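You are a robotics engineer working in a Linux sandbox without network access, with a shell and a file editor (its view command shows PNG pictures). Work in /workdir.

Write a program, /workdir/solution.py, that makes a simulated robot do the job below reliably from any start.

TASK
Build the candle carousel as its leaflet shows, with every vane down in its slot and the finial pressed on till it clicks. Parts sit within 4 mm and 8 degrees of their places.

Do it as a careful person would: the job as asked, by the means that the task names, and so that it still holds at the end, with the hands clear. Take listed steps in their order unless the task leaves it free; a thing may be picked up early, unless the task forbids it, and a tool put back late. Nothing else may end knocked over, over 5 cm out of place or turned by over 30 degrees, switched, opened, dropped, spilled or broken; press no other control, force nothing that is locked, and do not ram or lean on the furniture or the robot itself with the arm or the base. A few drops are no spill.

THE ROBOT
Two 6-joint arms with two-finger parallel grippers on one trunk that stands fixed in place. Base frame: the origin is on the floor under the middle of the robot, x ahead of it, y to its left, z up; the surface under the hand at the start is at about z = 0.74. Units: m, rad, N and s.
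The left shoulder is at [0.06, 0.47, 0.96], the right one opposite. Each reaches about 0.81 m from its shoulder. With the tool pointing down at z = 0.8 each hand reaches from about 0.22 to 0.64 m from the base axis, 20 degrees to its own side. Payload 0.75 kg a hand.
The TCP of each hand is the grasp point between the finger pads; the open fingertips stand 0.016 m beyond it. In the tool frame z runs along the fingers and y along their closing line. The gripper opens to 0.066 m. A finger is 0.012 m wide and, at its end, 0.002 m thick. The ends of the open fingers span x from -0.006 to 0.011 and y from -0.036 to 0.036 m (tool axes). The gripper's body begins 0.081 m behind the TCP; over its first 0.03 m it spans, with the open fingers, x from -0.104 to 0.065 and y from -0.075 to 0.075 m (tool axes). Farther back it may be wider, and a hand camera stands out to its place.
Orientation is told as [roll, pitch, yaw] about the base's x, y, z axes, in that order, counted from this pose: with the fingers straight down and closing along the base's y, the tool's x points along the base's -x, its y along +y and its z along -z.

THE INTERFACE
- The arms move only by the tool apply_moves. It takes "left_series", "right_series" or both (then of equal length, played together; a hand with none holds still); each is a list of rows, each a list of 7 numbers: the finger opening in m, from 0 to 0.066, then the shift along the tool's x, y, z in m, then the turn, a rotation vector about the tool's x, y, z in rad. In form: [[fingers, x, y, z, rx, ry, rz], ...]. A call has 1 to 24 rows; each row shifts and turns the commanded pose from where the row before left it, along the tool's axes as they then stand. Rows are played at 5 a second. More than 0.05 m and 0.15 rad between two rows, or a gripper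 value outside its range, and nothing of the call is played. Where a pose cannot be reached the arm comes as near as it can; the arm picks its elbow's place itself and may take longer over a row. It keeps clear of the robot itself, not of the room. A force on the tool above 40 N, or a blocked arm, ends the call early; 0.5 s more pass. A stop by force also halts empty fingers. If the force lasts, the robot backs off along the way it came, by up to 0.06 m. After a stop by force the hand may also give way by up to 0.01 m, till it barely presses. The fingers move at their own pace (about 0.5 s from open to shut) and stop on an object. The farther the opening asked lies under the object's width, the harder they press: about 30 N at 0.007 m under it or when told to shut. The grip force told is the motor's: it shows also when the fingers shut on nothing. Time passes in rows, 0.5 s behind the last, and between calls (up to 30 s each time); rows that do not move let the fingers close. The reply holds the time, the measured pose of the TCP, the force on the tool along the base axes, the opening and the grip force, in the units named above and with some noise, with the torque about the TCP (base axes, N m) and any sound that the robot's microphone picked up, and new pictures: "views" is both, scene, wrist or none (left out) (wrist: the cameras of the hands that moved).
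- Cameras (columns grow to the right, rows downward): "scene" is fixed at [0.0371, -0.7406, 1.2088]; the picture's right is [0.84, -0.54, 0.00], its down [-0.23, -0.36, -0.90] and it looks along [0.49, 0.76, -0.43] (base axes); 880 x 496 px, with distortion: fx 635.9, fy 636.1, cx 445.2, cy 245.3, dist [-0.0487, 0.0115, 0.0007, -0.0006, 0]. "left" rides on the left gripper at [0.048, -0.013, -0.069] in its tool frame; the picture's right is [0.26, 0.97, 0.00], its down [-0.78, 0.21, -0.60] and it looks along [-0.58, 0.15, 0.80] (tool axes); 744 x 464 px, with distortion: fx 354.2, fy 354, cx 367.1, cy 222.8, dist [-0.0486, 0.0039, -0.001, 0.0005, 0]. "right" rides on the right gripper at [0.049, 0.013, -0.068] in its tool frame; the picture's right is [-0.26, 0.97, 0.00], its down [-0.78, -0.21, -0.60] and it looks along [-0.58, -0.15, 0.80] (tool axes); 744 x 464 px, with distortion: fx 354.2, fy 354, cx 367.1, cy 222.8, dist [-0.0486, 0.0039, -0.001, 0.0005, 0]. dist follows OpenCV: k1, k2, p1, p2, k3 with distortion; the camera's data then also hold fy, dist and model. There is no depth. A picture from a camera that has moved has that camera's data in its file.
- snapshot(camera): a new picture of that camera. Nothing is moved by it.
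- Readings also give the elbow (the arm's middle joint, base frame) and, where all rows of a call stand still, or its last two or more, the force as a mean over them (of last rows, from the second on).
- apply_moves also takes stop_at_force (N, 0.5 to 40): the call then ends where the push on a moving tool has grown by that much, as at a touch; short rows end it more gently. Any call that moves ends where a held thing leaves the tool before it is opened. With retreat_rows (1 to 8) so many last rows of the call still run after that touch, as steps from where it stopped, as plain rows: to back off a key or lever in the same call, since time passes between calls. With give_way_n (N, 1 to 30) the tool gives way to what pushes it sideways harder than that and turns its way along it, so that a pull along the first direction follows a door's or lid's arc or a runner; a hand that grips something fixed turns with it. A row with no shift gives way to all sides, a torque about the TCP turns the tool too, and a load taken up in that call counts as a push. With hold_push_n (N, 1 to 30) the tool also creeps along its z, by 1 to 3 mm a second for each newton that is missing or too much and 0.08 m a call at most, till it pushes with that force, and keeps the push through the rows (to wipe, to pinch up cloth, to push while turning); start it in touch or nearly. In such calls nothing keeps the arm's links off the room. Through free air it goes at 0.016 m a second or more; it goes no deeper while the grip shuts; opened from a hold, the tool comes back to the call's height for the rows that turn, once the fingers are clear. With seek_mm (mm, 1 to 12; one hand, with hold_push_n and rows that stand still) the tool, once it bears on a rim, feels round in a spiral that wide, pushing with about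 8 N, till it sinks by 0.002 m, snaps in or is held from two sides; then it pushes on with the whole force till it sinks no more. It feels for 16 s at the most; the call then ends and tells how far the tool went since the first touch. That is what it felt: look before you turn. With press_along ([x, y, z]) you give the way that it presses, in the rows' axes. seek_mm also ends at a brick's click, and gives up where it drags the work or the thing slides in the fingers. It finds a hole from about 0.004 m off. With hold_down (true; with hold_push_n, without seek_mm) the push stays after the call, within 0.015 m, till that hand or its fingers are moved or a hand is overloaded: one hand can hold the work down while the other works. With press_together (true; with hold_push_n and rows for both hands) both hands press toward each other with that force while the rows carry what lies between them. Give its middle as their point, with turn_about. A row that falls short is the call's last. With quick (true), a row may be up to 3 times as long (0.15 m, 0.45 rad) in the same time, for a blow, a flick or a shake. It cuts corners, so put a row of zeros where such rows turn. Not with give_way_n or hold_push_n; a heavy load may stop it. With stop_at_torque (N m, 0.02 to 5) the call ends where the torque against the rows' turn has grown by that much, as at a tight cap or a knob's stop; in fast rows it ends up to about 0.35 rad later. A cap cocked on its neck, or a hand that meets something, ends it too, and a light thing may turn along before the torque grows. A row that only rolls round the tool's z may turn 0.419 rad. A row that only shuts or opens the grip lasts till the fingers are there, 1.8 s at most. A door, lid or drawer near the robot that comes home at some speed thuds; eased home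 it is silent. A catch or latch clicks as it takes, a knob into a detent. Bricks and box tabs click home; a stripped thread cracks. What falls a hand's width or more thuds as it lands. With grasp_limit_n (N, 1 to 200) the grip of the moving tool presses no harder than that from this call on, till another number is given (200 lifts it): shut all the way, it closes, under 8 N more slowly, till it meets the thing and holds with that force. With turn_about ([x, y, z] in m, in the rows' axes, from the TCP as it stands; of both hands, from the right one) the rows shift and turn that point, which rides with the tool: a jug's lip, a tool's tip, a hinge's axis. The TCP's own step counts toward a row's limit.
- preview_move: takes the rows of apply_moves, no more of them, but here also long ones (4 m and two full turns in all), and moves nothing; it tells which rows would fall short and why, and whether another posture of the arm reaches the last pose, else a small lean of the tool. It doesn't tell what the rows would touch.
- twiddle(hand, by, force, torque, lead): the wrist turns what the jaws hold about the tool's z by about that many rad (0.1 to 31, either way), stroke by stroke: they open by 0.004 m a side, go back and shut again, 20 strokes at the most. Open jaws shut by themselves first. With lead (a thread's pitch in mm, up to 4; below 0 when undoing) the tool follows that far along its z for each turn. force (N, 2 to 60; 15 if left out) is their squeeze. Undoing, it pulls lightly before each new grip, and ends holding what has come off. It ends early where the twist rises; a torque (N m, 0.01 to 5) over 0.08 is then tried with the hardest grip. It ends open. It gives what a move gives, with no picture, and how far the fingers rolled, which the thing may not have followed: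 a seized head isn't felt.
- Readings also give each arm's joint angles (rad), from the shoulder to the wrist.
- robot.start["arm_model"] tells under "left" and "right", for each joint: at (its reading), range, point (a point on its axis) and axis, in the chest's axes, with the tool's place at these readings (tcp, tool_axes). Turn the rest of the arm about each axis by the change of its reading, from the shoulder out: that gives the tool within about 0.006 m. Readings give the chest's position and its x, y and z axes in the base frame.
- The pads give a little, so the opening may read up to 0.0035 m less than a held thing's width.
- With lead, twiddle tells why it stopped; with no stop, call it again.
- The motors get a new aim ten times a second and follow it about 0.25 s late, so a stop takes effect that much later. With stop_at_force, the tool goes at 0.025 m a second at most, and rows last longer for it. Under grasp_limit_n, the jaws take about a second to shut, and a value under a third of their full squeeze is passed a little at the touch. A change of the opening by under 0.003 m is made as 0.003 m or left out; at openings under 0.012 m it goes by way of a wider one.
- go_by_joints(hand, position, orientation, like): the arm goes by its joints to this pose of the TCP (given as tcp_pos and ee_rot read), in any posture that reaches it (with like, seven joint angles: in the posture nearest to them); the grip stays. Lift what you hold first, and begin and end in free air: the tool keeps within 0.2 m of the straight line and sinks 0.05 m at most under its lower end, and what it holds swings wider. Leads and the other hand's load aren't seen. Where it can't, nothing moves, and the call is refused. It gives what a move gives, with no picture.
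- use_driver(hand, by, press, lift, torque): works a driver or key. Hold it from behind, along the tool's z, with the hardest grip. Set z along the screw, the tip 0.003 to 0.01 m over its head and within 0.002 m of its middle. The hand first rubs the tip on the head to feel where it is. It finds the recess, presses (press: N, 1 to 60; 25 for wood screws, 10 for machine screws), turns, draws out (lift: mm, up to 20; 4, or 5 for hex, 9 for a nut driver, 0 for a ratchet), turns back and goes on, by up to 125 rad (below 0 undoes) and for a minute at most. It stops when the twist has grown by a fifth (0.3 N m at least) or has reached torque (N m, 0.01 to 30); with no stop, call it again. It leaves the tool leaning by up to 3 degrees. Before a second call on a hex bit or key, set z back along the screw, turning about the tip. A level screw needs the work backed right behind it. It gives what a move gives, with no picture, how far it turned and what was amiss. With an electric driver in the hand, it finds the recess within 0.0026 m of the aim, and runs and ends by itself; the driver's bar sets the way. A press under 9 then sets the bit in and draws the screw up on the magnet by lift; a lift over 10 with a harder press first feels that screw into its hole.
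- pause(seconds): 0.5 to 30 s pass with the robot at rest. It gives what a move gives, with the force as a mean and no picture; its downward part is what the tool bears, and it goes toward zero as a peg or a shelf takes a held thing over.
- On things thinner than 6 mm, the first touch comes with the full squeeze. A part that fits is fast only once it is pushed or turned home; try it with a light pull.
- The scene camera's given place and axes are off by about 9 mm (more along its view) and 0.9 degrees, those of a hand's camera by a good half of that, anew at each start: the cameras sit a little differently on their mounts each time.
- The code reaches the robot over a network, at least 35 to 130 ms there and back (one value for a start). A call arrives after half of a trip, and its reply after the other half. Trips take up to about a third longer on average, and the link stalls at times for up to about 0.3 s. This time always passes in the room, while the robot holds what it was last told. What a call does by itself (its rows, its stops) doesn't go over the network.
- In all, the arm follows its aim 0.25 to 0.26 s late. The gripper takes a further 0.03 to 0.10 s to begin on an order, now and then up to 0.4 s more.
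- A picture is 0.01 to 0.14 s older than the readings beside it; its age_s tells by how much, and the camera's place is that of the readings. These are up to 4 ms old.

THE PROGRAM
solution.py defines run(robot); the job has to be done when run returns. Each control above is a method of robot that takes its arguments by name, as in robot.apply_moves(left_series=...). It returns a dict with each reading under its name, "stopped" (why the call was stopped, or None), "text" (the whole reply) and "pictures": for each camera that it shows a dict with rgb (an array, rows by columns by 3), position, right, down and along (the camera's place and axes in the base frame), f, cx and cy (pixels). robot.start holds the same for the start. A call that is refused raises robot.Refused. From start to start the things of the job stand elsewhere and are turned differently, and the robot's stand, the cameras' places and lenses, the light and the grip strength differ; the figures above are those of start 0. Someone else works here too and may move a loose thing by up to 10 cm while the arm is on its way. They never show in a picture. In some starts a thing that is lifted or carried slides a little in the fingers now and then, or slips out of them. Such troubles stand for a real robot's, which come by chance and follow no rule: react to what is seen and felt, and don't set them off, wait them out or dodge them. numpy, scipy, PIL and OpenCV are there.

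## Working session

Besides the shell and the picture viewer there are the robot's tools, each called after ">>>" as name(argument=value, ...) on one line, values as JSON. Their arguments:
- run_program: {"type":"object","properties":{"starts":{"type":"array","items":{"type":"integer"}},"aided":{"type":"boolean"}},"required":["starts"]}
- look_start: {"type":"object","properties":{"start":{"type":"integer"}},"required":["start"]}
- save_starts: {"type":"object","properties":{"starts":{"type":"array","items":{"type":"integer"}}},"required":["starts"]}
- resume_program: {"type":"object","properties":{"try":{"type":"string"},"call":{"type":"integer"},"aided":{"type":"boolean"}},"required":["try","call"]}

Start 0 reads:
t: 0.0
left_tcp_pos: [0.3294, 0.1299, 0.991]
left_ee_rot: [0.011, 0.007, -0.002]
left_ft_force: [-0.3, -0.9, -0.1]
left_wrist_torque: [-0.01, -0.01, 0.0]
left_opening: 0.0661
left_grasp_force: 0.1
left_joint angles: [0.901, 0.278, 0.0, 1.433, -0.002, 1.445, 0.899]
left_elbow: [0.1458, 0.3609, 1.232]
right_tcp_pos: [0.3816, -0.1712, 0.9898]
right_ee_rot: [-0.01, 0.009, 0.004]
right_ft_force: [0.8, 0.2, 0.6]
right_wrist_torque: [-0.02, 0.02, 0.02]
right_opening: 0.0661
right_grasp_force: 0.0
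right_joint angles: [0.749, 0.295, 0.0, 1.408, -0.002, 1.45, 0.745]
right_elbow: [0.166, -0.372, 1.2298]
chest position: [0.0002, -0.0001, 0.96]
chest axes: [[1.0, 0.0, 0.0], [0.0, 1.0, 0.0], [0.0, 0.0, 1.0]]
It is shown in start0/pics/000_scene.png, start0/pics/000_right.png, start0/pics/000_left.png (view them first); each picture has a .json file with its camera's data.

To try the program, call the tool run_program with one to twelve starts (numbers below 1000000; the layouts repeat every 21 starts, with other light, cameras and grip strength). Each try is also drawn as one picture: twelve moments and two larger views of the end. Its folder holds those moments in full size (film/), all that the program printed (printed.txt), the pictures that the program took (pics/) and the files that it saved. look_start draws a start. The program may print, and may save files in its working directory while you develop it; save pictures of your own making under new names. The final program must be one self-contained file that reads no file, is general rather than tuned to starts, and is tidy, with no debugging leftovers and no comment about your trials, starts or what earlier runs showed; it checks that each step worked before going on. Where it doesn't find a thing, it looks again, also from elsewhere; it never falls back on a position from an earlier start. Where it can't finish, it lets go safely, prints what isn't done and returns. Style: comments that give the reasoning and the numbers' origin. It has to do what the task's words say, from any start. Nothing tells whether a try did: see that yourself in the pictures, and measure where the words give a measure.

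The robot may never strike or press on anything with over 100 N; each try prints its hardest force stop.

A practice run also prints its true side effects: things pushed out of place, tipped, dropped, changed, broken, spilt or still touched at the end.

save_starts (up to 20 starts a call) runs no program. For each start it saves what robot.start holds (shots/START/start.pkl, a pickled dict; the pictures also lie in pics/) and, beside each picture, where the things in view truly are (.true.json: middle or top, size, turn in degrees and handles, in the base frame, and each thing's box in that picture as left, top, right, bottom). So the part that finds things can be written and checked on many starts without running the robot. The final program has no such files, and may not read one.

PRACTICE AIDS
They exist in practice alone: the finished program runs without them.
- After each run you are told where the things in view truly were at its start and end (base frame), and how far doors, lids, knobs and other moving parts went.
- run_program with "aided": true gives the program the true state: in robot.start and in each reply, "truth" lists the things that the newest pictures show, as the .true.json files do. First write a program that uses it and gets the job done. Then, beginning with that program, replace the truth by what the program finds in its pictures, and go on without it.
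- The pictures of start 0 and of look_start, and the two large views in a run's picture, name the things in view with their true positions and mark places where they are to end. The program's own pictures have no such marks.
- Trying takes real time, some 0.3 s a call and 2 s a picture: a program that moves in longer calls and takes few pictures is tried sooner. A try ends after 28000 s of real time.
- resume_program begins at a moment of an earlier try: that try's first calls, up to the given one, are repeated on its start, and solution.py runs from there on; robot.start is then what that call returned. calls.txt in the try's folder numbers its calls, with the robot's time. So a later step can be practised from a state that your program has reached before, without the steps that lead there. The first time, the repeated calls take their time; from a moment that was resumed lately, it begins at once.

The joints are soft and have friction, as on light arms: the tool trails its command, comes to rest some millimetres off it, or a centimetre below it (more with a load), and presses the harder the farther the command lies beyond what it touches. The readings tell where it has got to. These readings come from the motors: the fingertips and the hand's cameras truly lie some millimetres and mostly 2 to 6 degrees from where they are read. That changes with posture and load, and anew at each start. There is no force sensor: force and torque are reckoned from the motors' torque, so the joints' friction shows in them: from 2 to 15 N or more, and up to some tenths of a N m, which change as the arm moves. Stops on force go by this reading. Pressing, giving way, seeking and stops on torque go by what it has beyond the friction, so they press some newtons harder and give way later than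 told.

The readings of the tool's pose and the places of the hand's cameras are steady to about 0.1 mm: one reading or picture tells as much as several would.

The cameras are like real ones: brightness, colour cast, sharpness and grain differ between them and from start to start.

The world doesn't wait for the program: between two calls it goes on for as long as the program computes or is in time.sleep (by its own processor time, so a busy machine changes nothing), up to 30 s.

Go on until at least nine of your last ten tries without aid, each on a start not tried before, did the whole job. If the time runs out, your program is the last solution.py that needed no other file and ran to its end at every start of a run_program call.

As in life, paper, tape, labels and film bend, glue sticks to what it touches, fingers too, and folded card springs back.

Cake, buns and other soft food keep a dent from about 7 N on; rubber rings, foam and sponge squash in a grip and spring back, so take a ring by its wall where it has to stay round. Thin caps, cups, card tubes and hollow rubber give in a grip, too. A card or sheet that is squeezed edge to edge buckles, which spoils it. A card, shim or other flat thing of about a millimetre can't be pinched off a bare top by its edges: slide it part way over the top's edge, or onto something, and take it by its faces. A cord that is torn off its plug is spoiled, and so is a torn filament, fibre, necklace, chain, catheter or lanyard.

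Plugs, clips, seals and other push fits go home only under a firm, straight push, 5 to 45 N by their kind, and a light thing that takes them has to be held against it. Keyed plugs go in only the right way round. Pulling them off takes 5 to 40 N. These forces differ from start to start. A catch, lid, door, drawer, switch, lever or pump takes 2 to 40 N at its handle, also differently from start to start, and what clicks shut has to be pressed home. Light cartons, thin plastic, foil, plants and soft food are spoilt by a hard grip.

```bash
cd /workdir; ls -laR . | head -50; cat start0/pics/*.json; nproc; python3 -c "import cv2, scipy, numpy; print(cv2.__version__, scipy.__version__, numpy.__version__)"
```

```text
.:
total 16
drwxr-xr-x  4 agent agent 4096 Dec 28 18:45 .
drwxr-xr-x 22 root  root  4096 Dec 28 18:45 ..
drwxr-xr-x  2 agent agent 4096 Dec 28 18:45 pics
drwxr-xr-x  3 agent agent 4096 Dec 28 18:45 start0

./pics:
total 8
drwxr-xr-x 2 agent agent 4096 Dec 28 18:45 .
drwxr-xr-x 4 agent agent 4096 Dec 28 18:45 ..

./start0:
total 12
drwxr-xr-x 3 agent agent 4096 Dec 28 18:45 .
drwxr-xr-x 4 agent agent 4096 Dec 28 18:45 ..
drwxr-xr-x 2 agent agent 4096 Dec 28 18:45 pics

./start0/pics:
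total 1620
drwxr-xr-x 2 agent agent   4096 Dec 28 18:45 .
drwxr-xr-x 3 agent agent   4096 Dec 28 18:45 ..
-rw-r--r-- 1 agent agent    272 Jan  1  1970 000_left.json
-rw-r--r-- 1 agent agent 437567 Jan  1  1970 000_left.png
-rw-r--r-- 1 agent agent    279 Jan  1  1970 000_right.json
-rw-r--r-- 1 agent agent 547941 Jan  1  1970 000_right.png
-rw-r--r-- 1 agent agent    278 Jan  1  1970 000_scene.json
-rw-r--r-- 1 agent agent 648511 Jan  1  1970 000_scene.png
{"position": [0.2818, 0.1157, 1.0606], "right": [-0.2543, 0.967, 0.0138], "down": [0.78, 0.1967, 0.594], "along": [0.5717, 0.1618, -0.8043], "f": 354.2, "cx": 367.1, "cy": 222.8, "fy": 354.0, "dist": [-0.0486, 0.0039, -0.001, 0.0005, 0], "model": "radial", "age_s": 0.013}{"position": [0.3326, -0.1581, 1.0592], "right": [0.2524, 0.9676, -0.0097], "down": [0.7813, -0.1978, 0.5921], "along": [0.5709, -0.1571, -0.8058], "f": 354.2, "cx": 367.1, "cy": 222.8, "fy": 354.0, "dist": [-0.0486, 0.0039, -0.001, 0.0005, 0], "model": "radial", "age_s": 0.039}{"position": [0.0371, -0.7406, 1.2088], "right": [0.8439, -0.5366, 0.0], "down": [-0.2288, -0.3598, -0.9046], "along": [0.4853, 0.7633, -0.4264], "f": 635.9, "cx": 445.2, "cy": 245.3, "fy": 636.1, "dist": [-0.0487, 0.0115, 0.0007, -0.0006, 0], "model": "radial", "age_s": 0.033}2
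4.12.0 1.16.1 2.3.5
```

View /workdir/start0/pics/000_scene.png

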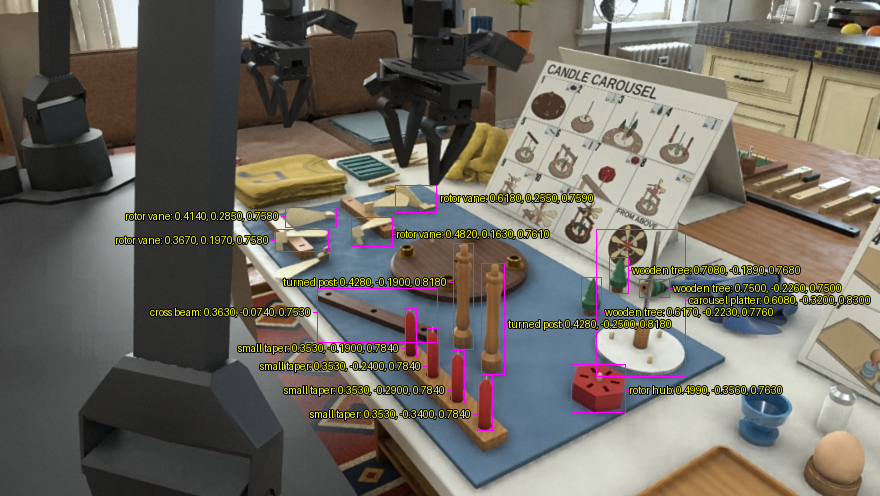

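View /workdir/start0/pics/000_right.png

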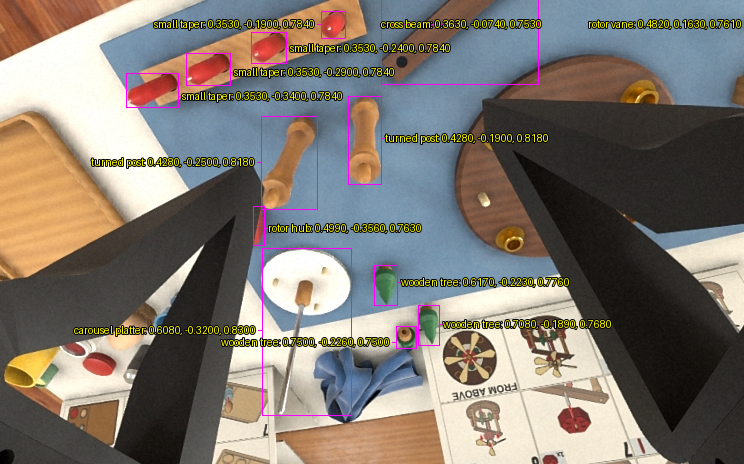

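View /workdir/start0/pics/000_left.png

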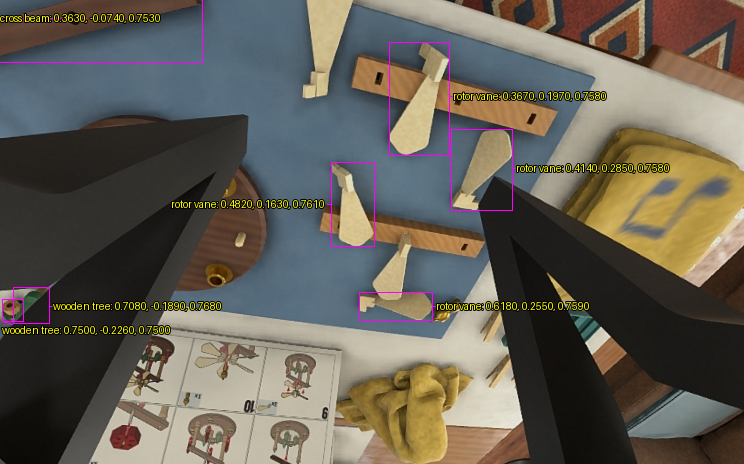

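>>> save_starts(starts=[0,1,2,3,4,5,6,7,8,9,10,11,12,13,14,15,16,17,18,19])

```text
shots/0: start.pkl, pics/000_scene.true.json, pics/000_right.true.json, pics/000_left.true.json
shots/1: start.pkl, pics/000_scene.true.json, pics/000_right.true.json, pics/000_left.true.json
shots/2: start.pkl, pics/000_scene.true.json, pics/000_right.true.json, pics/000_left.true.json
shots/3: start.pkl, pics/000_scene.true.json, pics/000_right.true.json, pics/000_left.true.json
shots/4: start.pkl, pics/000_scene.true.json, pics/000_right.true.json, pics/000_left.true.json
shots/5: start.pkl, pics/000_scene.true.json, pics/000_right.true.json, pics/000_left.true.json
shots/6: start.pkl, pics/000_scene.true.json, pics/000_right.true.json, pics/000_left.true.json
shots/7: start.pkl, pics/000_scene.true.json, pics/000_right.true.json, pics/000_left.true.json
shots/8: start.pkl, pics/000_scene.true.json, pics/000_right.true.json, pics/000_left.true.json
shots/9: start.pkl, pics/000_scene.true.json, pics/000_right.true.json, pics/000_left.true.json
shots/10: start.pkl, pics/000_scene.true.json, pics/000_right.true.json, pics/000_left.true.json
shots/11: start.pkl, pics/000_scene.true.json, pics/000_right.true.json, pics/000_left.true.json
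shots/12: start.pkl, pics/000_scene.true.json, pics/000_right.true.json, pics/000_left.true.json
shots/13: start.pkl, pics/000_scene.true.json, pics/000_right.true.json, pics/000_left.true.json
shots/14: start.pkl, pics/000_scene.true.json, pics/000_right.true.json, pics/000_left.true.json
shots/15: start.pkl, pics/000_scene.true.json, pics/000_right.true.json, pics/000_left.true.json
shots/16: start.pkl, pics/000_scene.true.json, pics/000_right.true.json, pics/000_left.true.json
shots/17: start.pkl, pics/000_scene.true.json, pics/000_right.true.json, pics/000_left.true.json
shots/18: start.pkl, pics/000_scene.true.json, pics/000_right.true.json, pics/000_left.true.json
shots/19: start.pkl, pics/000_scene.true.json, pics/000_right.true.json, pics/000_left.true.json
```

```bash
cd /workdir; ls shots/0 shots/0/pics; for c in scene right left; do echo == $c; cat shots/0/pics/000_$c.true.json; echo; done; python3 -c "
import pickle
d=pickle.load(open('shots/0/start.pkl','rb'))
for k,v in d.items():
    if k=='pictures':
        for c,p in v.items(): print(c,{a:(b if a!='rgb' else b.shape) for a,b in p.items()})
    else: print(k,':',v)
"
```

```text
shots/0:
pics
start.pkl

shots/0/pics:
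000_left.json
000_left.png
000_left.true.json
000_right.json
000_right.png
000_right.true.json
000_scene.json
000_scene.png
000_scene.true.json
== scene
{"time_s": 0.0, "things": [{"name": "carousel platter", "centre": [0.608, -0.32, 0.83], "size": [0.108, 0.108, 0.165], "yaw": -90.0, "tilt": 0, "foot_top_z": [0.748, 0.913], "box": [596, 229, 685, 376]}, {"name": "wooden tree", "centre": [0.75, -0.226, 0.75], "size": [0.026, 0.026, 0.056], "yaw": 83.0, "tilt": 106, "foot_top_z": [0.727, 0.773], "box": [639, 279, 669, 297]}, {"name": "wooden tree", "centre": [0.708, -0.189, 0.768], "size": [0.026, 0.026, 0.056], "yaw": 179.0, "tilt": 0, "foot_top_z": [0.74, 0.796], "box": [609, 257, 628, 293]}, {"name": "wooden tree", "centre": [0.617, -0.223, 0.776], "size": [0.026, 0.026, 0.056], "yaw": -132.0, "tilt": 0, "foot_top_z": [0.748, 0.804], "box": [581, 277, 601, 317]}, {"name": "turned post", "centre": [0.428, -0.19, 0.818], "size": [0.024, 0.024, 0.14], "yaw": -90.0, "tilt": 0, "foot_top_z": [0.748, 0.888], "box": [453, 243, 473, 349]}, {"name": "turned post", "centre": [0.428, -0.25, 0.818], "size": [0.024, 0.024, 0.14], "yaw": -90.0, "tilt": 0, "foot_top_z": [0.748, 0.888], "box": [481, 263, 504, 374]}, {"name": "cross beam", "centre": [0.363, -0.074, 0.753], "size": [0.19, 0.022, 0.01], "yaw": 114.0, "tilt": 0, "foot_top_z": [0.748, 0.758], "box": [317, 288, 437, 342]}, {"name": "small taper", "centre": [0.353, -0.19, 0.784], "size": [0.013, 0.013, 0.072], "yaw": -90.0, "tilt": 0, "foot_top_z": [0.748, 0.82], "box": [405, 308, 416, 357]}, {"name": "small taper", "centre": [0.353, -0.24, 0.784], "size": [0.013, 0.013, 0.072], "yaw": -90.0, "tilt": 0, "foot_top_z": [0.748, 0.82], "box": [427, 328, 439, 379]}, {"name": "small taper", "centre": [0.353, -0.29, 0.784], "size":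 [0.013, 0.013, 0.072], "yaw": -90.0, "tilt": 0, "foot_top_z": [0.748, 0.82], "box": [451, 350, 464, 403]}, {"name": "small taper", "centre": [0.353, -0.34, 0.784], "size": [0.013, 0.013, 0.072], "yaw": -90.0, "tilt": 0, "foot_top_z": [0.748, 0.82], "box": [477, 375, 492, 430]}, {"name": "rotor hub", "centre": [0.499, -0.356, 0.763], "size": [0.054, 0.062, 0.03], "yaw": -172.0, "tilt": 0, "foot_top_z": [0.748, 0.778], "box": [571, 364, 625, 412]}, {"name": "rotor vane", "centre": [0.414, 0.285, 0.758], "size": [0.092, 0.033, 0.035], "yaw": 176.0, "tilt": 83, "foot_top_z": [0.734, 0.783], "box": [285, 207, 336, 227]}, {"name": "rotor vane", "centre": [0.367, 0.197, 0.758], "size": [0.092, 0.033, 0.035], "yaw": 0.0, "tilt": 29, "foot_top_z": [0.728, 0.788], "box": [275, 229, 328, 251]}, {"name": "rotor vane", "centre": [0.618, 0.255, 0.759], "size": [0.092, 0.033, 0.035], "yaw": 101.0, "tilt": 90, "foot_top_z": [0.735, 0.784], "box": [395, 185, 436, 212]}, {"name": "rotor vane", "centre": [0.482, 0.163, 0.761], "size": [0.092, 0.033, 0.035], "yaw": 21.0, "tilt": 31, "foot_top_z": [0.735, 0.787], "box": [351, 217, 392, 246]}]}
== right
{"time_s": 0.0, "things": [{"name": "carousel platter", "centre": [0.608, -0.32, 0.83], "size": [0.108, 0.108, 0.165], "yaw": -90.0, "tilt": 0, "foot_top_z": [0.748, 0.913], "box": [262, 248, 351, 415]}, {"name": "wooden tree", "centre": [0.75, -0.226, 0.75], "size": [0.026, 0.026, 0.056], "yaw": 83.0, "tilt": 106, "foot_top_z": [0.727, 0.773], "box": [396, 326, 416, 348]}, {"name": "wooden tree", "centre": [0.708, -0.189, 0.768], "size": [0.026, 0.026, 0.056], "yaw": 179.0, "tilt": 0, "foot_top_z": [0.74, 0.796], "box": [418, 305, 439, 345]}, {"name": "wooden tree", "centre": [0.617, -0.223, 0.776], "size": [0.026, 0.026, 0.056], "yaw": -132.0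, "tilt": 0, "foot_top_z": [0.748, 0.804], "box": [374, 265, 397, 305]}, {"name": "turned post", "centre": [0.428, -0.19, 0.818], "size": [0.024, 0.024, 0.14], "yaw": -90.0, "tilt": 0, "foot_top_z": [0.748, 0.888], "box": [348, 96, 381, 184]}, {"name": "turned post", "centre": [0.428, -0.25, 0.818], "size": [0.024, 0.024, 0.14], "yaw": -90.0, "tilt": 0, "foot_top_z": [0.748, 0.888], "box": [261, 116, 317, 209]}, {"name": "cross beam", "centre": [0.363, -0.074, 0.753], "size": [0.19, 0.022, 0.01], "yaw": 114.0, "tilt": 0, "foot_top_z": [0.748, 0.758], "box": [381, -36, 538, 84]}, {"name": "small taper", "centre": [0.353, -0.19, 0.784], "size": [0.013, 0.013, 0.072], "yaw": -90.0, "tilt": 0, "foot_top_z": [0.748, 0.82], "box": [321, 11, 345, 38]}, {"name": "small taper", "centre": [0.353, -0.24, 0.784], "size": [0.013, 0.013, 0.072], "yaw": -90.0, "tilt": 0, "foot_top_z": [0.748, 0.82], "box": [251, 32, 286, 63]}, {"name": "small taper", "centre": [0.353, -0.29, 0.784], "size": [0.013, 0.013, 0.072], "yaw": -90.0, "tilt": 0, "foot_top_z": [0.748, 0.82], "box": [186, 53, 230, 85]}, {"name": "small taper", "centre": [0.353, -0.34, 0.784], "size": [0.013, 0.013, 0.072], "yaw": -90.0, "tilt": 0, "foot_top_z": [0.748, 0.82], "box": [126, 73, 178, 107]}, {"name": "rotor hub", "centre": [0.499, -0.356, 0.763], "size": [0.054, 0.062, 0.03], "yaw": -172.0, "tilt": 0, "foot_top_z": [0.748, 0.778], "box": [253, 206, 264, 245]}, {"name": "rotor vane", "centre": [0.414, 0.285, 0.758], "size": [0.092, 0.033, 0.035], "yaw": 176.0, "tilt": 83, "foot_top_z": [0.734, 0.783]}, {"name": "rotor vane", "centre": [0.367, 0.197, 0.758], "size": [0.092, 0.033, 0.035], "yaw": 0.0, "tilt": 29, "foot_top_z": [0.728, 0.788]}, {"name": "rotor vane", "centre": [0.618, 0.255, 0.759], "size": [0.092, 0.033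, 0.035], "yaw": 101.0, "tilt": 90, "foot_top_z": [0.735, 0.784]}, {"name": "rotor vane", "centre": [0.482, 0.163, 0.761], "size": [0.092, 0.033, 0.035], "yaw": 21.0, "tilt": 31, "foot_top_z": [0.735, 0.787], "box": [748, 14, 765, 31]}]}
== left
{"time_s": 0.0, "things": [{"name": "carousel platter", "centre": [0.608, -0.32, 0.83], "size": [0.108, 0.108, 0.165], "yaw": -90.0, "tilt": 0, "foot_top_z": [0.748, 0.913]}, {"name": "wooden tree", "centre": [0.75, -0.226, 0.75], "size": [0.026, 0.026, 0.056], "yaw": 83.0, "tilt": 106, "foot_top_z": [0.727, 0.773], "box": [2, 299, 23, 321]}, {"name": "wooden tree", "centre": [0.708, -0.189, 0.768], "size": [0.026, 0.026, 0.056], "yaw": 179.0, "tilt": 0, "foot_top_z": [0.74, 0.796], "box": [13, 287, 49, 323]}, {"name": "wooden tree", "centre": [0.617, -0.223, 0.776], "size": [0.026, 0.026, 0.056], "yaw": -132.0, "tilt": 0, "foot_top_z": [0.748, 0.804]}, {"name": "turned post", "centre": [0.428, -0.19, 0.818], "size": [0.024, 0.024, 0.14], "yaw": -90.0, "tilt": 0, "foot_top_z": [0.748, 0.888]}, {"name": "turned post", "centre": [0.428, -0.25, 0.818], "size": [0.024, 0.024, 0.14], "yaw": -90.0, "tilt": 0, "foot_top_z": [0.748, 0.888]}, {"name": "cross beam", "centre": [0.363, -0.074, 0.753], "size": [0.19, 0.022, 0.01], "yaw": 114.0, "tilt": 0, "foot_top_z": [0.748, 0.758], "box": [-30, -30, 202, 62]}, {"name": "small taper", "centre": [0.353, -0.19, 0.784], "size": [0.013, 0.013, 0.072], "yaw": -90.0, "tilt": 0, "foot_top_z": [0.748, 0.82]}, {"name": "small taper", "centre": [0.353, -0.24, 0.784], "size": [0.013, 0.013, 0.072], "yaw": -90.0, "tilt": 0, "foot_top_z": [0.748, 0.82]}, {"name": "small taper", "centre": [0.353, -0.29, 0.784], "size": [0.013, 0.013, 0.072], "yaw": -90.0, "tilt": 0, "foot_top_z": [0.748, 0.82]}, {"name":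 "small taper", "centre": [0.353, -0.34, 0.784], "size": [0.013, 0.013, 0.072], "yaw": -90.0, "tilt": 0, "foot_top_z": [0.748, 0.82]}, {"name": "rotor hub", "centre": [0.499, -0.356, 0.763], "size": [0.054, 0.062, 0.03], "yaw": -172.0, "tilt": 0, "foot_top_z": [0.748, 0.778]}, {"name": "rotor vane", "centre": [0.414, 0.285, 0.758], "size": [0.092, 0.033, 0.035], "yaw": 176.0, "tilt": 83, "foot_top_z": [0.734, 0.783], "box": [451, 129, 512, 210]}, {"name": "rotor vane", "centre": [0.367, 0.197, 0.758], "size": [0.092, 0.033, 0.035], "yaw": 0.0, "tilt": 29, "foot_top_z": [0.728, 0.788], "box": [389, 42, 449, 155]}, {"name": "rotor vane", "centre": [0.618, 0.255, 0.759], "size": [0.092, 0.033, 0.035], "yaw": 101.0, "tilt": 90, "foot_top_z": [0.735, 0.784], "box": [359, 292, 432, 320]}, {"name": "rotor vane", "centre": [0.482, 0.163, 0.761], "size": [0.092, 0.033, 0.035], "yaw": 21.0, "tilt": 31, "foot_top_z": [0.735, 0.787], "box": [331, 162, 374, 246]}]}
stopped : None
text : t: 0.0
left_tcp_pos: [0.3294, 0.1299, 0.991]
left_ee_rot: [0.011, 0.007, -0.002]
left_ft_force: [-0.3, -0.9, -0.1]
left_wrist_torque: [-0.01, -0.01, 0.0]
left_opening: 0.0661
left_grasp_force: 0.1
left_joint angles: [0.901, 0.278, 0.0, 1.433, -0.002, 1.445, 0.899]
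left_elbow: [0.1458, 0.3609, 1.232]
right_tcp_pos: [0.3816, -0.1712, 0.9898]
right_ee_rot: [-0.01, 0.009, 0.004]
right_ft_force: [0.8, 0.2, 0.6]
right_wrist_torque: [-0.02, 0.02, 0.02]
right_opening: 0.0661
right_grasp_force: 0.0
right_joint angles: [0.749, 0.295, 0.0, 1.408, -0.002, 1.45, 0.745]
right_elbow: [0.166, -0.372, 1.2298]
chest position: [0.0002, -0.0001, 0.96]
chest axes: [[1.0, 0.0, 0.0], [0.0, 1.0, 0.0], [0.0, 0.0, 1.0]]
t : 0.0
left_tcp_pos : [0.3294, 0.1299, 0.991]
left_ee_rot : [0.011, 0.007, -0.002]
left_ft_force : [-0.3, -0.9, -0.1]
left_wrist_torque : [-0.01, -0.01, 0.0]
left_opening : 0.0661
left_grasp_force : 0.1
left_joint angles : [0.901, 0.278, 0.0, 1.433, -0.002, 1.445, 0.899]
left_elbow : [0.1458, 0.3609, 1.232]
right_tcp_pos : [0.3816, -0.1712, 0.9898]
right_ee_rot : [-0.01, 0.009, 0.004]
right_ft_force : [0.8, 0.2, 0.6]
right_wrist_torque : [-0.02, 0.02, 0.02]
right_opening : 0.0661
right_grasp_force : 0.0
right_joint angles : [0.749, 0.295, 0.0, 1.408, -0.002, 1.45, 0.745]
right_elbow : [0.166, -0.372, 1.2298]
chest position : [0.0002, -0.0001, 0.96]
chest axes : [[1.0, 0.0, 0.0], [0.0, 1.0, 0.0], [0.0, 0.0, 1.0]]
scene {'position': array([ 0.0371, -0.7406,  1.2088]), 'right': array([ 0.8439, -0.5366,  0.    ]), 'down': array([-0.2288, -0.3598, -0.9046]), 'along': array([ 0.4853,  0.7633, -0.4264]), 'f': 635.9, 'cx': 445.2, 'cy': 245.3, 'fy': 636.1, 'dist': array([-0.0487,  0.0115,  0.0007, -0.0006,  0.    ]), 'model': 'radial', 'age_s': 0.033, 'rgb': (496, 880, 3)}
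right {'position': array([ 0.3326, -0.1581,  1.0592]), 'right': array([ 0.2524,  0.9676, -0.0097]), 'down': array([ 0.7813, -0.1978,  0.5921]), 'along': array([ 0.5709, -0.1571, -0.8058]), 'f': 354.2, 'cx': 367.1, 'cy': 222.8, 'fy': 354.0, 'dist': array([-0.0486,  0.0039, -0.001 ,  0.0005,  0.    ]), 'model': 'radial', 'age_s': 0.039, 'rgb': (464, 744, 3)}
left {'position': array([0.2818, 0.1157, 1.0606]), 'right': array([-0.2543,  0.967 ,  0.0138]), 'down': array([0.78  , 0.1967, 0.594 ]), 'along': array([ 0.5717,  0.1618, -0.8043]), 'f': 354.2, 'cx': 367.1, 'cy': 222.8, 'fy': 354.0, 'dist': array([-0.0486,  0.0039, -0.001 ,  0.0005,  0.    ]), 'model': 'radial', 'age_s': 0.013, 'rgb': (464, 744, 3)}
arm_model : {'left': {'at': [0.90146, 0.27663, 0.0, 1.43274, -0.00105, 1.44531, 0.89919], 'range': [[-3.05433, 3.05433], [-1.81514, 1.22173], [0.0, 0.0], [0.03491, 3.10669], [-3.05433, 3.05433], [-1.8326, 2.19911], [-3.05433, 3.05433]], 'point': [[0.06, 0.47, -0.048], [0.06, 0.47, 0.0], [0.06, 0.47, 0.0], [0.1464, 0.3608, 0.2723], [0.2693, 0.2055, 0.2447], [0.3308, 0.1278, 0.2309], [0.33, 0.129, 0.1261]], 'axis': [[0.0, 0.0, -1.0], [0.7842, 0.6205, 0.0], [0.0, 0.0, 0.0], [0.7842, 0.6205, 0.0], [-0.6146, 0.7767, 0.1382], [0.7843, 0.6204, 0.001], [0.0074, -0.0109, 0.9999]], 'slides': [False, False, False, False, False, False, False], 'tcp': [0.3294, 0.13, 0.0311], 'tool_axes': [[-1.0, 0.0015, 0.0066], [0.0016, 0.9999, 0.0109], [-0.0066, 0.0109, -0.9999]]}, 'right': {'at': [0.74962, 0.29548, 0.0, 1.40883, -0.00122, 1.45019, 0.7456], 'range': [[-3.05433, 3.05433], [-1.81514, 1.22173], [0.0, 0.0], [0.03491, 3.10669], [-3.05433, 3.05433], [-1.8326, 2.19911], [-3.05433, 3.05433]], 'point': [[0.06, -0.47, -0.0481], [0.06, -0.47, 0.0], [0.06, -0.47, 0.0], [0.1656, -0.3717, 0.2697],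 [0.3107, -0.2366, 0.243], [0.3833, -0.1691, 0.2297], [0.3824, -0.1701, 0.125]], 'axis': [[0.0, 0.0, 1.0], [-0.6813, 0.732, 0.0], [0.0, 0.0, 0.0], [-0.6813, 0.732, 0.0], [0.7255, 0.6753, -0.1332], [-0.6815, 0.7319, -0.0013], [-0.0086, -0.0098, -0.9999]], 'slides': [False, False, False, False, False, False, False], 'tcp': [0.3816, -0.171, 0.03], 'tool_axes': [[-1.0, -0.0033, 0.0079], [-0.0034, 0.9999, -0.0098], [-0.0078, -0.0098, -0.9999]]}}
```

>>> save_starts(starts=[20])

```text
shots/20: start.pkl, pics/000_scene.true.json, pics/000_right.true.json, pics/000_left.true.json
```

```bash
cd /workdir; python3 -c "
import json
for s in range(21):
    seen={}
    for c in ['scene','right','left']:
        for t in json.load(open(f'shots/{s}/pics/000_{c}.true.json'))['things']:
            seen[(t['name'],tuple(t['centre']))]=t
    print('== start',s)
    for k,t in seen.items():
        print('  ',t['name'],t['centre'],t['size'],t['yaw'],t['tilt'],{a:b for a,b in t.items() if a not in ('name','centre','size','yaw','tilt','box','foot_top_z')} or '')
" > /tmp/all.txt; head -130 /tmp/all.txt
```

```text
== start 0
   carousel platter [0.608, -0.32, 0.83] [0.108, 0.108, 0.165] -90.0 0 
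   wooden tree [0.75, -0.226, 0.75] [0.026, 0.026, 0.056] 83.0 106 
   wooden tree [0.708, -0.189, 0.768] [0.026, 0.026, 0.056] 179.0 0 
   wooden tree [0.617, -0.223, 0.776] [0.026, 0.026, 0.056] -132.0 0 
   turned post [0.428, -0.19, 0.818] [0.024, 0.024, 0.14] -90.0 0 
   turned post [0.428, -0.25, 0.818] [0.024, 0.024, 0.14] -90.0 0 
   cross beam [0.363, -0.074, 0.753] [0.19, 0.022, 0.01] 114.0 0 
   small taper [0.353, -0.19, 0.784] [0.013, 0.013, 0.072] -90.0 0 
   small taper [0.353, -0.24, 0.784] [0.013, 0.013, 0.072] -90.0 0 
   small taper [0.353, -0.29, 0.784] [0.013, 0.013, 0.072] -90.0 0 
   small taper [0.353, -0.34, 0.784] [0.013, 0.013, 0.072] -90.0 0 
   rotor hub [0.499, -0.356, 0.763] [0.054, 0.062, 0.03] -172.0 0 
   rotor vane [0.414, 0.285, 0.758] [0.092, 0.033, 0.035] 176.0 83 
   rotor vane [0.367, 0.197, 0.758] [0.092, 0.033, 0.035] 0.0 29 
   rotor vane [0.618, 0.255, 0.759] [0.092, 0.033, 0.035] 101.0 90 
   rotor vane [0.482, 0.163, 0.761] [0.092, 0.033, 0.035] 21.0 31 
== start 1
   carousel platter [0.515, -0.108, 0.83] [0.108, 0.108, 0.165] 92.0 0 
   wooden tree [0.621, 0.047, 0.755] [0.026, 0.026, 0.056] 81.0 82 
   wooden tree [0.607, 0.183, 0.768] [0.026, 0.026, 0.056] -175.0 0 
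   wooden tree [0.43, -0.04, 0.776] [0.026, 0.026, 0.056] -110.0 0 
   turned post [0.328, -0.04, 0.818] [0.024, 0.024, 0.14] -90.0 0 
   turned post [0.328, -0.1, 0.818] [0.024, 0.024, 0.14] -90.0 0 
   cross beam [0.254, 0.074, 0.753] [0.19, 0.022, 0.01] -107.0 0 
   small taper [0.253, -0.04, 0.784] [0.013, 0.013, 0.072] -90.0 0 
   small taper [0.253, -0.09, 0.784] [0.013, 0.013, 0.072] -90.0 0 
   small taper [0.253, -0.14, 0.784] [0.013, 0.013, 0.072] -90.0 0 
   small taper [0.253, -0.19, 0.784] [0.013, 0.013, 0.072] -90.0 0 
   rotor hub [0.361, -0.247, 0.762] [0.054, 0.062, 0.03] 46.0 14 
   rotor vane [0.239, 0.222, 0.758] [0.092, 0.033, 0.035] 4.0 86 
   rotor vane [0.296, 0.427, 0.758] [0.092, 0.033, 0.035] -101.0 83 
   rotor vane [0.294, 0.31, 0.767] [0.092, 0.033, 0.035] 0.0 2 
   rotor vane [0.373, 0.453, 0.758] [0.092, 0.033, 0.035] -104.0 83 
== start 2
   carousel platter [0.619, -0.327, 0.83] [0.108, 0.108, 0.165] 4.0 0 
   wooden tree [0.657, -0.151, 0.768] [0.026, 0.026, 0.056] 3.0 0 
   wooden tree [0.596, -0.119, 0.776] [0.026, 0.026, 0.056] 128.0 0 
   wooden tree [0.657, -0.069, 0.768] [0.026, 0.026, 0.056] 26.0 0 
   turned post [0.378, -0.14, 0.818] [0.024, 0.024, 0.14] -90.0 0 
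   turned post [0.378, -0.2, 0.818] [0.024, 0.024, 0.14] -90.0 0 
   cross beam [0.313, 0.03, 0.753] [0.19, 0.022, 0.01] -90.0 0 
   small taper [0.303, -0.14, 0.784] [0.013, 0.013, 0.072] -90.0 0 
   small taper [0.303, -0.19, 0.784] [0.013, 0.013, 0.072] -90.0 0 
   small taper [0.303, -0.24, 0.784] [0.013, 0.013, 0.072] -90.0 0 
   small taper [0.303, -0.29, 0.784] [0.013, 0.013, 0.072] -90.0 0 
   rotor hub [0.456, -0.284, 0.763] [0.054, 0.062, 0.03] -2.0 0 
   rotor vane [0.448, 0.345, 0.759] [0.092, 0.033, 0.035] -155.0 26 
   rotor vane [0.324, 0.241, 0.759] [0.092, 0.033, 0.035] -110.0 86 
   rotor vane [0.43, 0.23, 0.761] [0.092, 0.033, 0.035] 1.0 28 
   rotor vane [0.586, 0.339, 0.758] [0.092, 0.033, 0.035] -153.0 83 
== start 3
   carousel platter [0.534, -0.314, 0.83] [0.108, 0.108, 0.165] 93.0 0 
   wooden tree [0.65, -0.028, 0.768] [0.026, 0.026, 0.056] -56.0 0 
   wooden tree [0.631, -0.185, 0.776] [0.026, 0.026, 0.056] 155.0 0 
   wooden tree [0.503, -0.125, 0.776] [0.026, 0.026, 0.056] -54.0 0 
   turned post [0.378, -0.14, 0.818] [0.024, 0.024, 0.14] -90.0 0 
   turned post [0.378, -0.2, 0.818] [0.024, 0.024, 0.14] -90.0 0 
   cross beam [0.276, -0.021, 0.753] [0.19, 0.022, 0.01] 76.0 0 
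   small taper [0.303, -0.14, 0.784] [0.013, 0.013, 0.072] -90.0 0 
   small taper [0.303, -0.19, 0.784] [0.013, 0.013, 0.072] -90.0 0 
   small taper [0.303, -0.24, 0.784] [0.013, 0.013, 0.072] -90.0 0 
   small taper [0.303, -0.29, 0.784] [0.013, 0.013, 0.072] -90.0 0 
   rotor hub [0.422, -0.321, 0.763] [0.054, 0.062, 0.03] 170.0 0 
   rotor vane [0.275, 0.213, 0.759] [0.092, 0.033, 0.035] -94.0 90 
   rotor vane [0.412, 0.218, 0.758] [0.092, 0.033, 0.035] -77.0 83 
   rotor vane [0.383, 0.36, 0.758] [0.092, 0.033, 0.035] 31.0 83 
   rotor vane [0.523, 0.365, 0.758] [0.092, 0.033, 0.035] -37.0 83 
== start 4
   carousel platter [0.55, -0.332, 0.83] [0.108, 0.108, 0.165] -10.0 0 
   wooden tree [0.506, -0.127, 0.776] [0.026, 0.026, 0.056] -149.0 0 
   wooden tree [0.626, -0.082, 0.776] [0.026, 0.026, 0.056] -16.0 0 
   wooden tree [0.555, -0.161, 0.776] [0.026, 0.026, 0.056] -73.0 0 
   turned post [0.378, -0.14, 0.818] [0.024, 0.024, 0.14] -90.0 0 
   turned post [0.378, -0.2, 0.818] [0.024, 0.024, 0.14] -90.0 0 
   cross beam [0.27, -0.064, 0.753] [0.19, 0.022, 0.01] -92.0 0 
   small taper [0.303, -0.14, 0.784] [0.013, 0.013, 0.072] -90.0 0 
   small taper [0.303, -0.19, 0.784] [0.013, 0.013, 0.072] -90.0 0 
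   small taper [0.303, -0.24, 0.784] [0.013, 0.013, 0.072] -90.0 0 
   small taper [0.303, -0.29, 0.784] [0.013, 0.013, 0.072] -90.0 0 
   rotor hub [0.422, -0.328, 0.763] [0.054, 0.062, 0.03] 95.0 0 
   rotor vane [0.398, 0.317, 0.758] [0.092, 0.033, 0.035] -95.0 83 
   rotor vane [0.619, 0.357, 0.75] [0.092, 0.033, 0.035] -52.0 49 
   rotor vane [0.429, 0.212, 0.761] [0.092, 0.033, 0.035] 2.0 28 
   rotor vane [0.479, 0.367, 0.757] [0.092, 0.033, 0.035] 147.0 12 
== start 5
   carousel platter [0.553, -0.254, 0.83] [0.108, 0.108, 0.165] -30.0 0 
   wooden tree [0.515, -0.066, 0.776] [0.026, 0.026, 0.056] -156.0 0 
   wooden tree [0.48, -0.128, 0.776] [0.026, 0.026, 0.056] 83.0 0 
   wooden tree [0.615, 0.177, 0.757] [0.026, 0.026, 0.056] 40.0 70 
   turned post [0.328, -0.09, 0.818] [0.024, 0.024, 0.14] -90.0 0 
   turned post [0.328, -0.15, 0.818] [0.024, 0.024, 0.14] -90.0 0 
   cross beam [0.284, 0.11, 0.753] [0.19, 0.022, 0.01] 87.0 0 
   small taper [0.253, -0.09, 0.784] [0.013, 0.013, 0.072] -90.0 0 
   small taper [0.253, -0.14, 0.784] [0.013, 0.013, 0.072] -90.0 0 
   small taper [0.253, -0.19, 0.784] [0.013, 0.013, 0.072] -90.0 0 
   small taper [0.253, -0.24, 0.784] [0.013, 0.013, 0.072] -90.0 0 
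   rotor hub [0.375, -0.284, 0.763] [0.054, 0.062, 0.03] -120.0 0 
   rotor vane [0.358, 0.329, 0.758] [0.092, 0.033, 0.035] 84.0 83 
   rotor vane [0.243, 0.348, 0.761] [0.092, 0.033, 0.035] -68.0 35 
   rotor vane [0.278, 0.244, 0.759] [0.092, 0.033, 0.035] 176.0 90 
   rotor vane [0.476, 0.383, 0.758] [0.092, 0.033, 0.035] -139.0 83 
== start 6
   carousel platter [0.562, -0.203, 0.83] [0.108, 0.108, 0.165] -66.0 0 
   wooden tree [0.296, 0.066, 0.776] [0.026, 0.026, 0.056] -160.0 0 
   wooden tree [0.6, 0.044, 0.768] [0.026, 0.026, 0.056] -98.0 0 
   wooden tree [0.614, -0.005, 0.768] [0.026, 0.026, 0.056] -84.0 0 
   turned post [0.328, -0.09, 0.818] [0.024, 0.024, 0.14] -90.0 0 
   turned post [0.328, -0.15, 0.818] [0.024, 0.024, 0.14] -90.0 0 
   cross beam [0.232, 0.087, 0.753] [0.19, 0.022, 0.01] 83.0 0 
   small taper [0.253, -0.09, 0.784] [0.013, 0.013, 0.072] -90.0 0 
   small taper [0.253, -0.14, 0.784] [0.013, 0.013, 0.072] -90.0 0 
   small taper [0.253, -0.19, 0.784] [0.013, 0.013, 0.072] -90.0 0 
   small taper [0.253, -0.24, 0.784] [0.013, 0.013, 0.072] -90.0 0 
   rotor hub [0.42, -0.274, 0.763] [0.054, 0.062, 0.03] 30.0 0 
   rotor vane [0.278, 0.404, 0.761] [0.092, 0.033, 0.035] -170.0 31 
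   rotor vane [0.294, 0.33, 0.767] [0.092, 0.033, 0.035] 0.0 2 
   rotor vane [0.33, 0.233, 0.758] [0.092, 0.033, 0.035] -14.0 83 
   rotor vane [0.558, 0.345, 0.76] [0.092, 0.033, 0.035] -140.0 96 
== start 7
   carousel platter [0.569, -0.201, 0.83] [0.108, 0.108, 0.165] 113.0 0 
   wooden tree [0.652, 0.049, 0.768] [0.026, 0.026, 0.056] 62.0 0 
   wooden tree [0.35, -0.067, 0.776] [0.026, 0.026, 0.056] 88.0 0 
   wooden tree [0.624, -0.097, 0.776] [0.026, 0.026, 0.056] -163.0 0 
   turned post [0.378, -0.14, 0.818] [0.024, 0.024, 0.14] -90.0 0 
   turned post [0.378, -0.2, 0.818] [0.024, 0.024, 0.14] -90.0 0 
   cross beam [0.291, -0.001, 0.753] [0.19, 0.022, 0.01] 89.0 0 
   small taper [0.303, -0.14, 0.784] [0.013, 0.013, 0.072] -90.0 0 
   small taper [0.303, -0.19, 0.784] [0.013, 0.013, 0.072] -90.0 0 
   small taper [0.303, -0.24, 0.784] [0.013, 0.013, 0.072] -90.0 0 
```

```bash
cd /workdir; mkdir -p v; python3 -c "
import cv2,numpy as np
for k in range(0,21,6):
    ims=[cv2.imread(f'shots/{s}/pics/000_scene.png') for s in range(k,min(k+6,21))]
    while len(ims)<6: ims.append(np.zeros_like(ims[0]))
    m=np.vstack([np.hstack(ims[i:i+2]) for i in (0,2,4)])
    cv2.imwrite(f'v/scenes{k}.png',m)
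"
```

```text
(no output)
```

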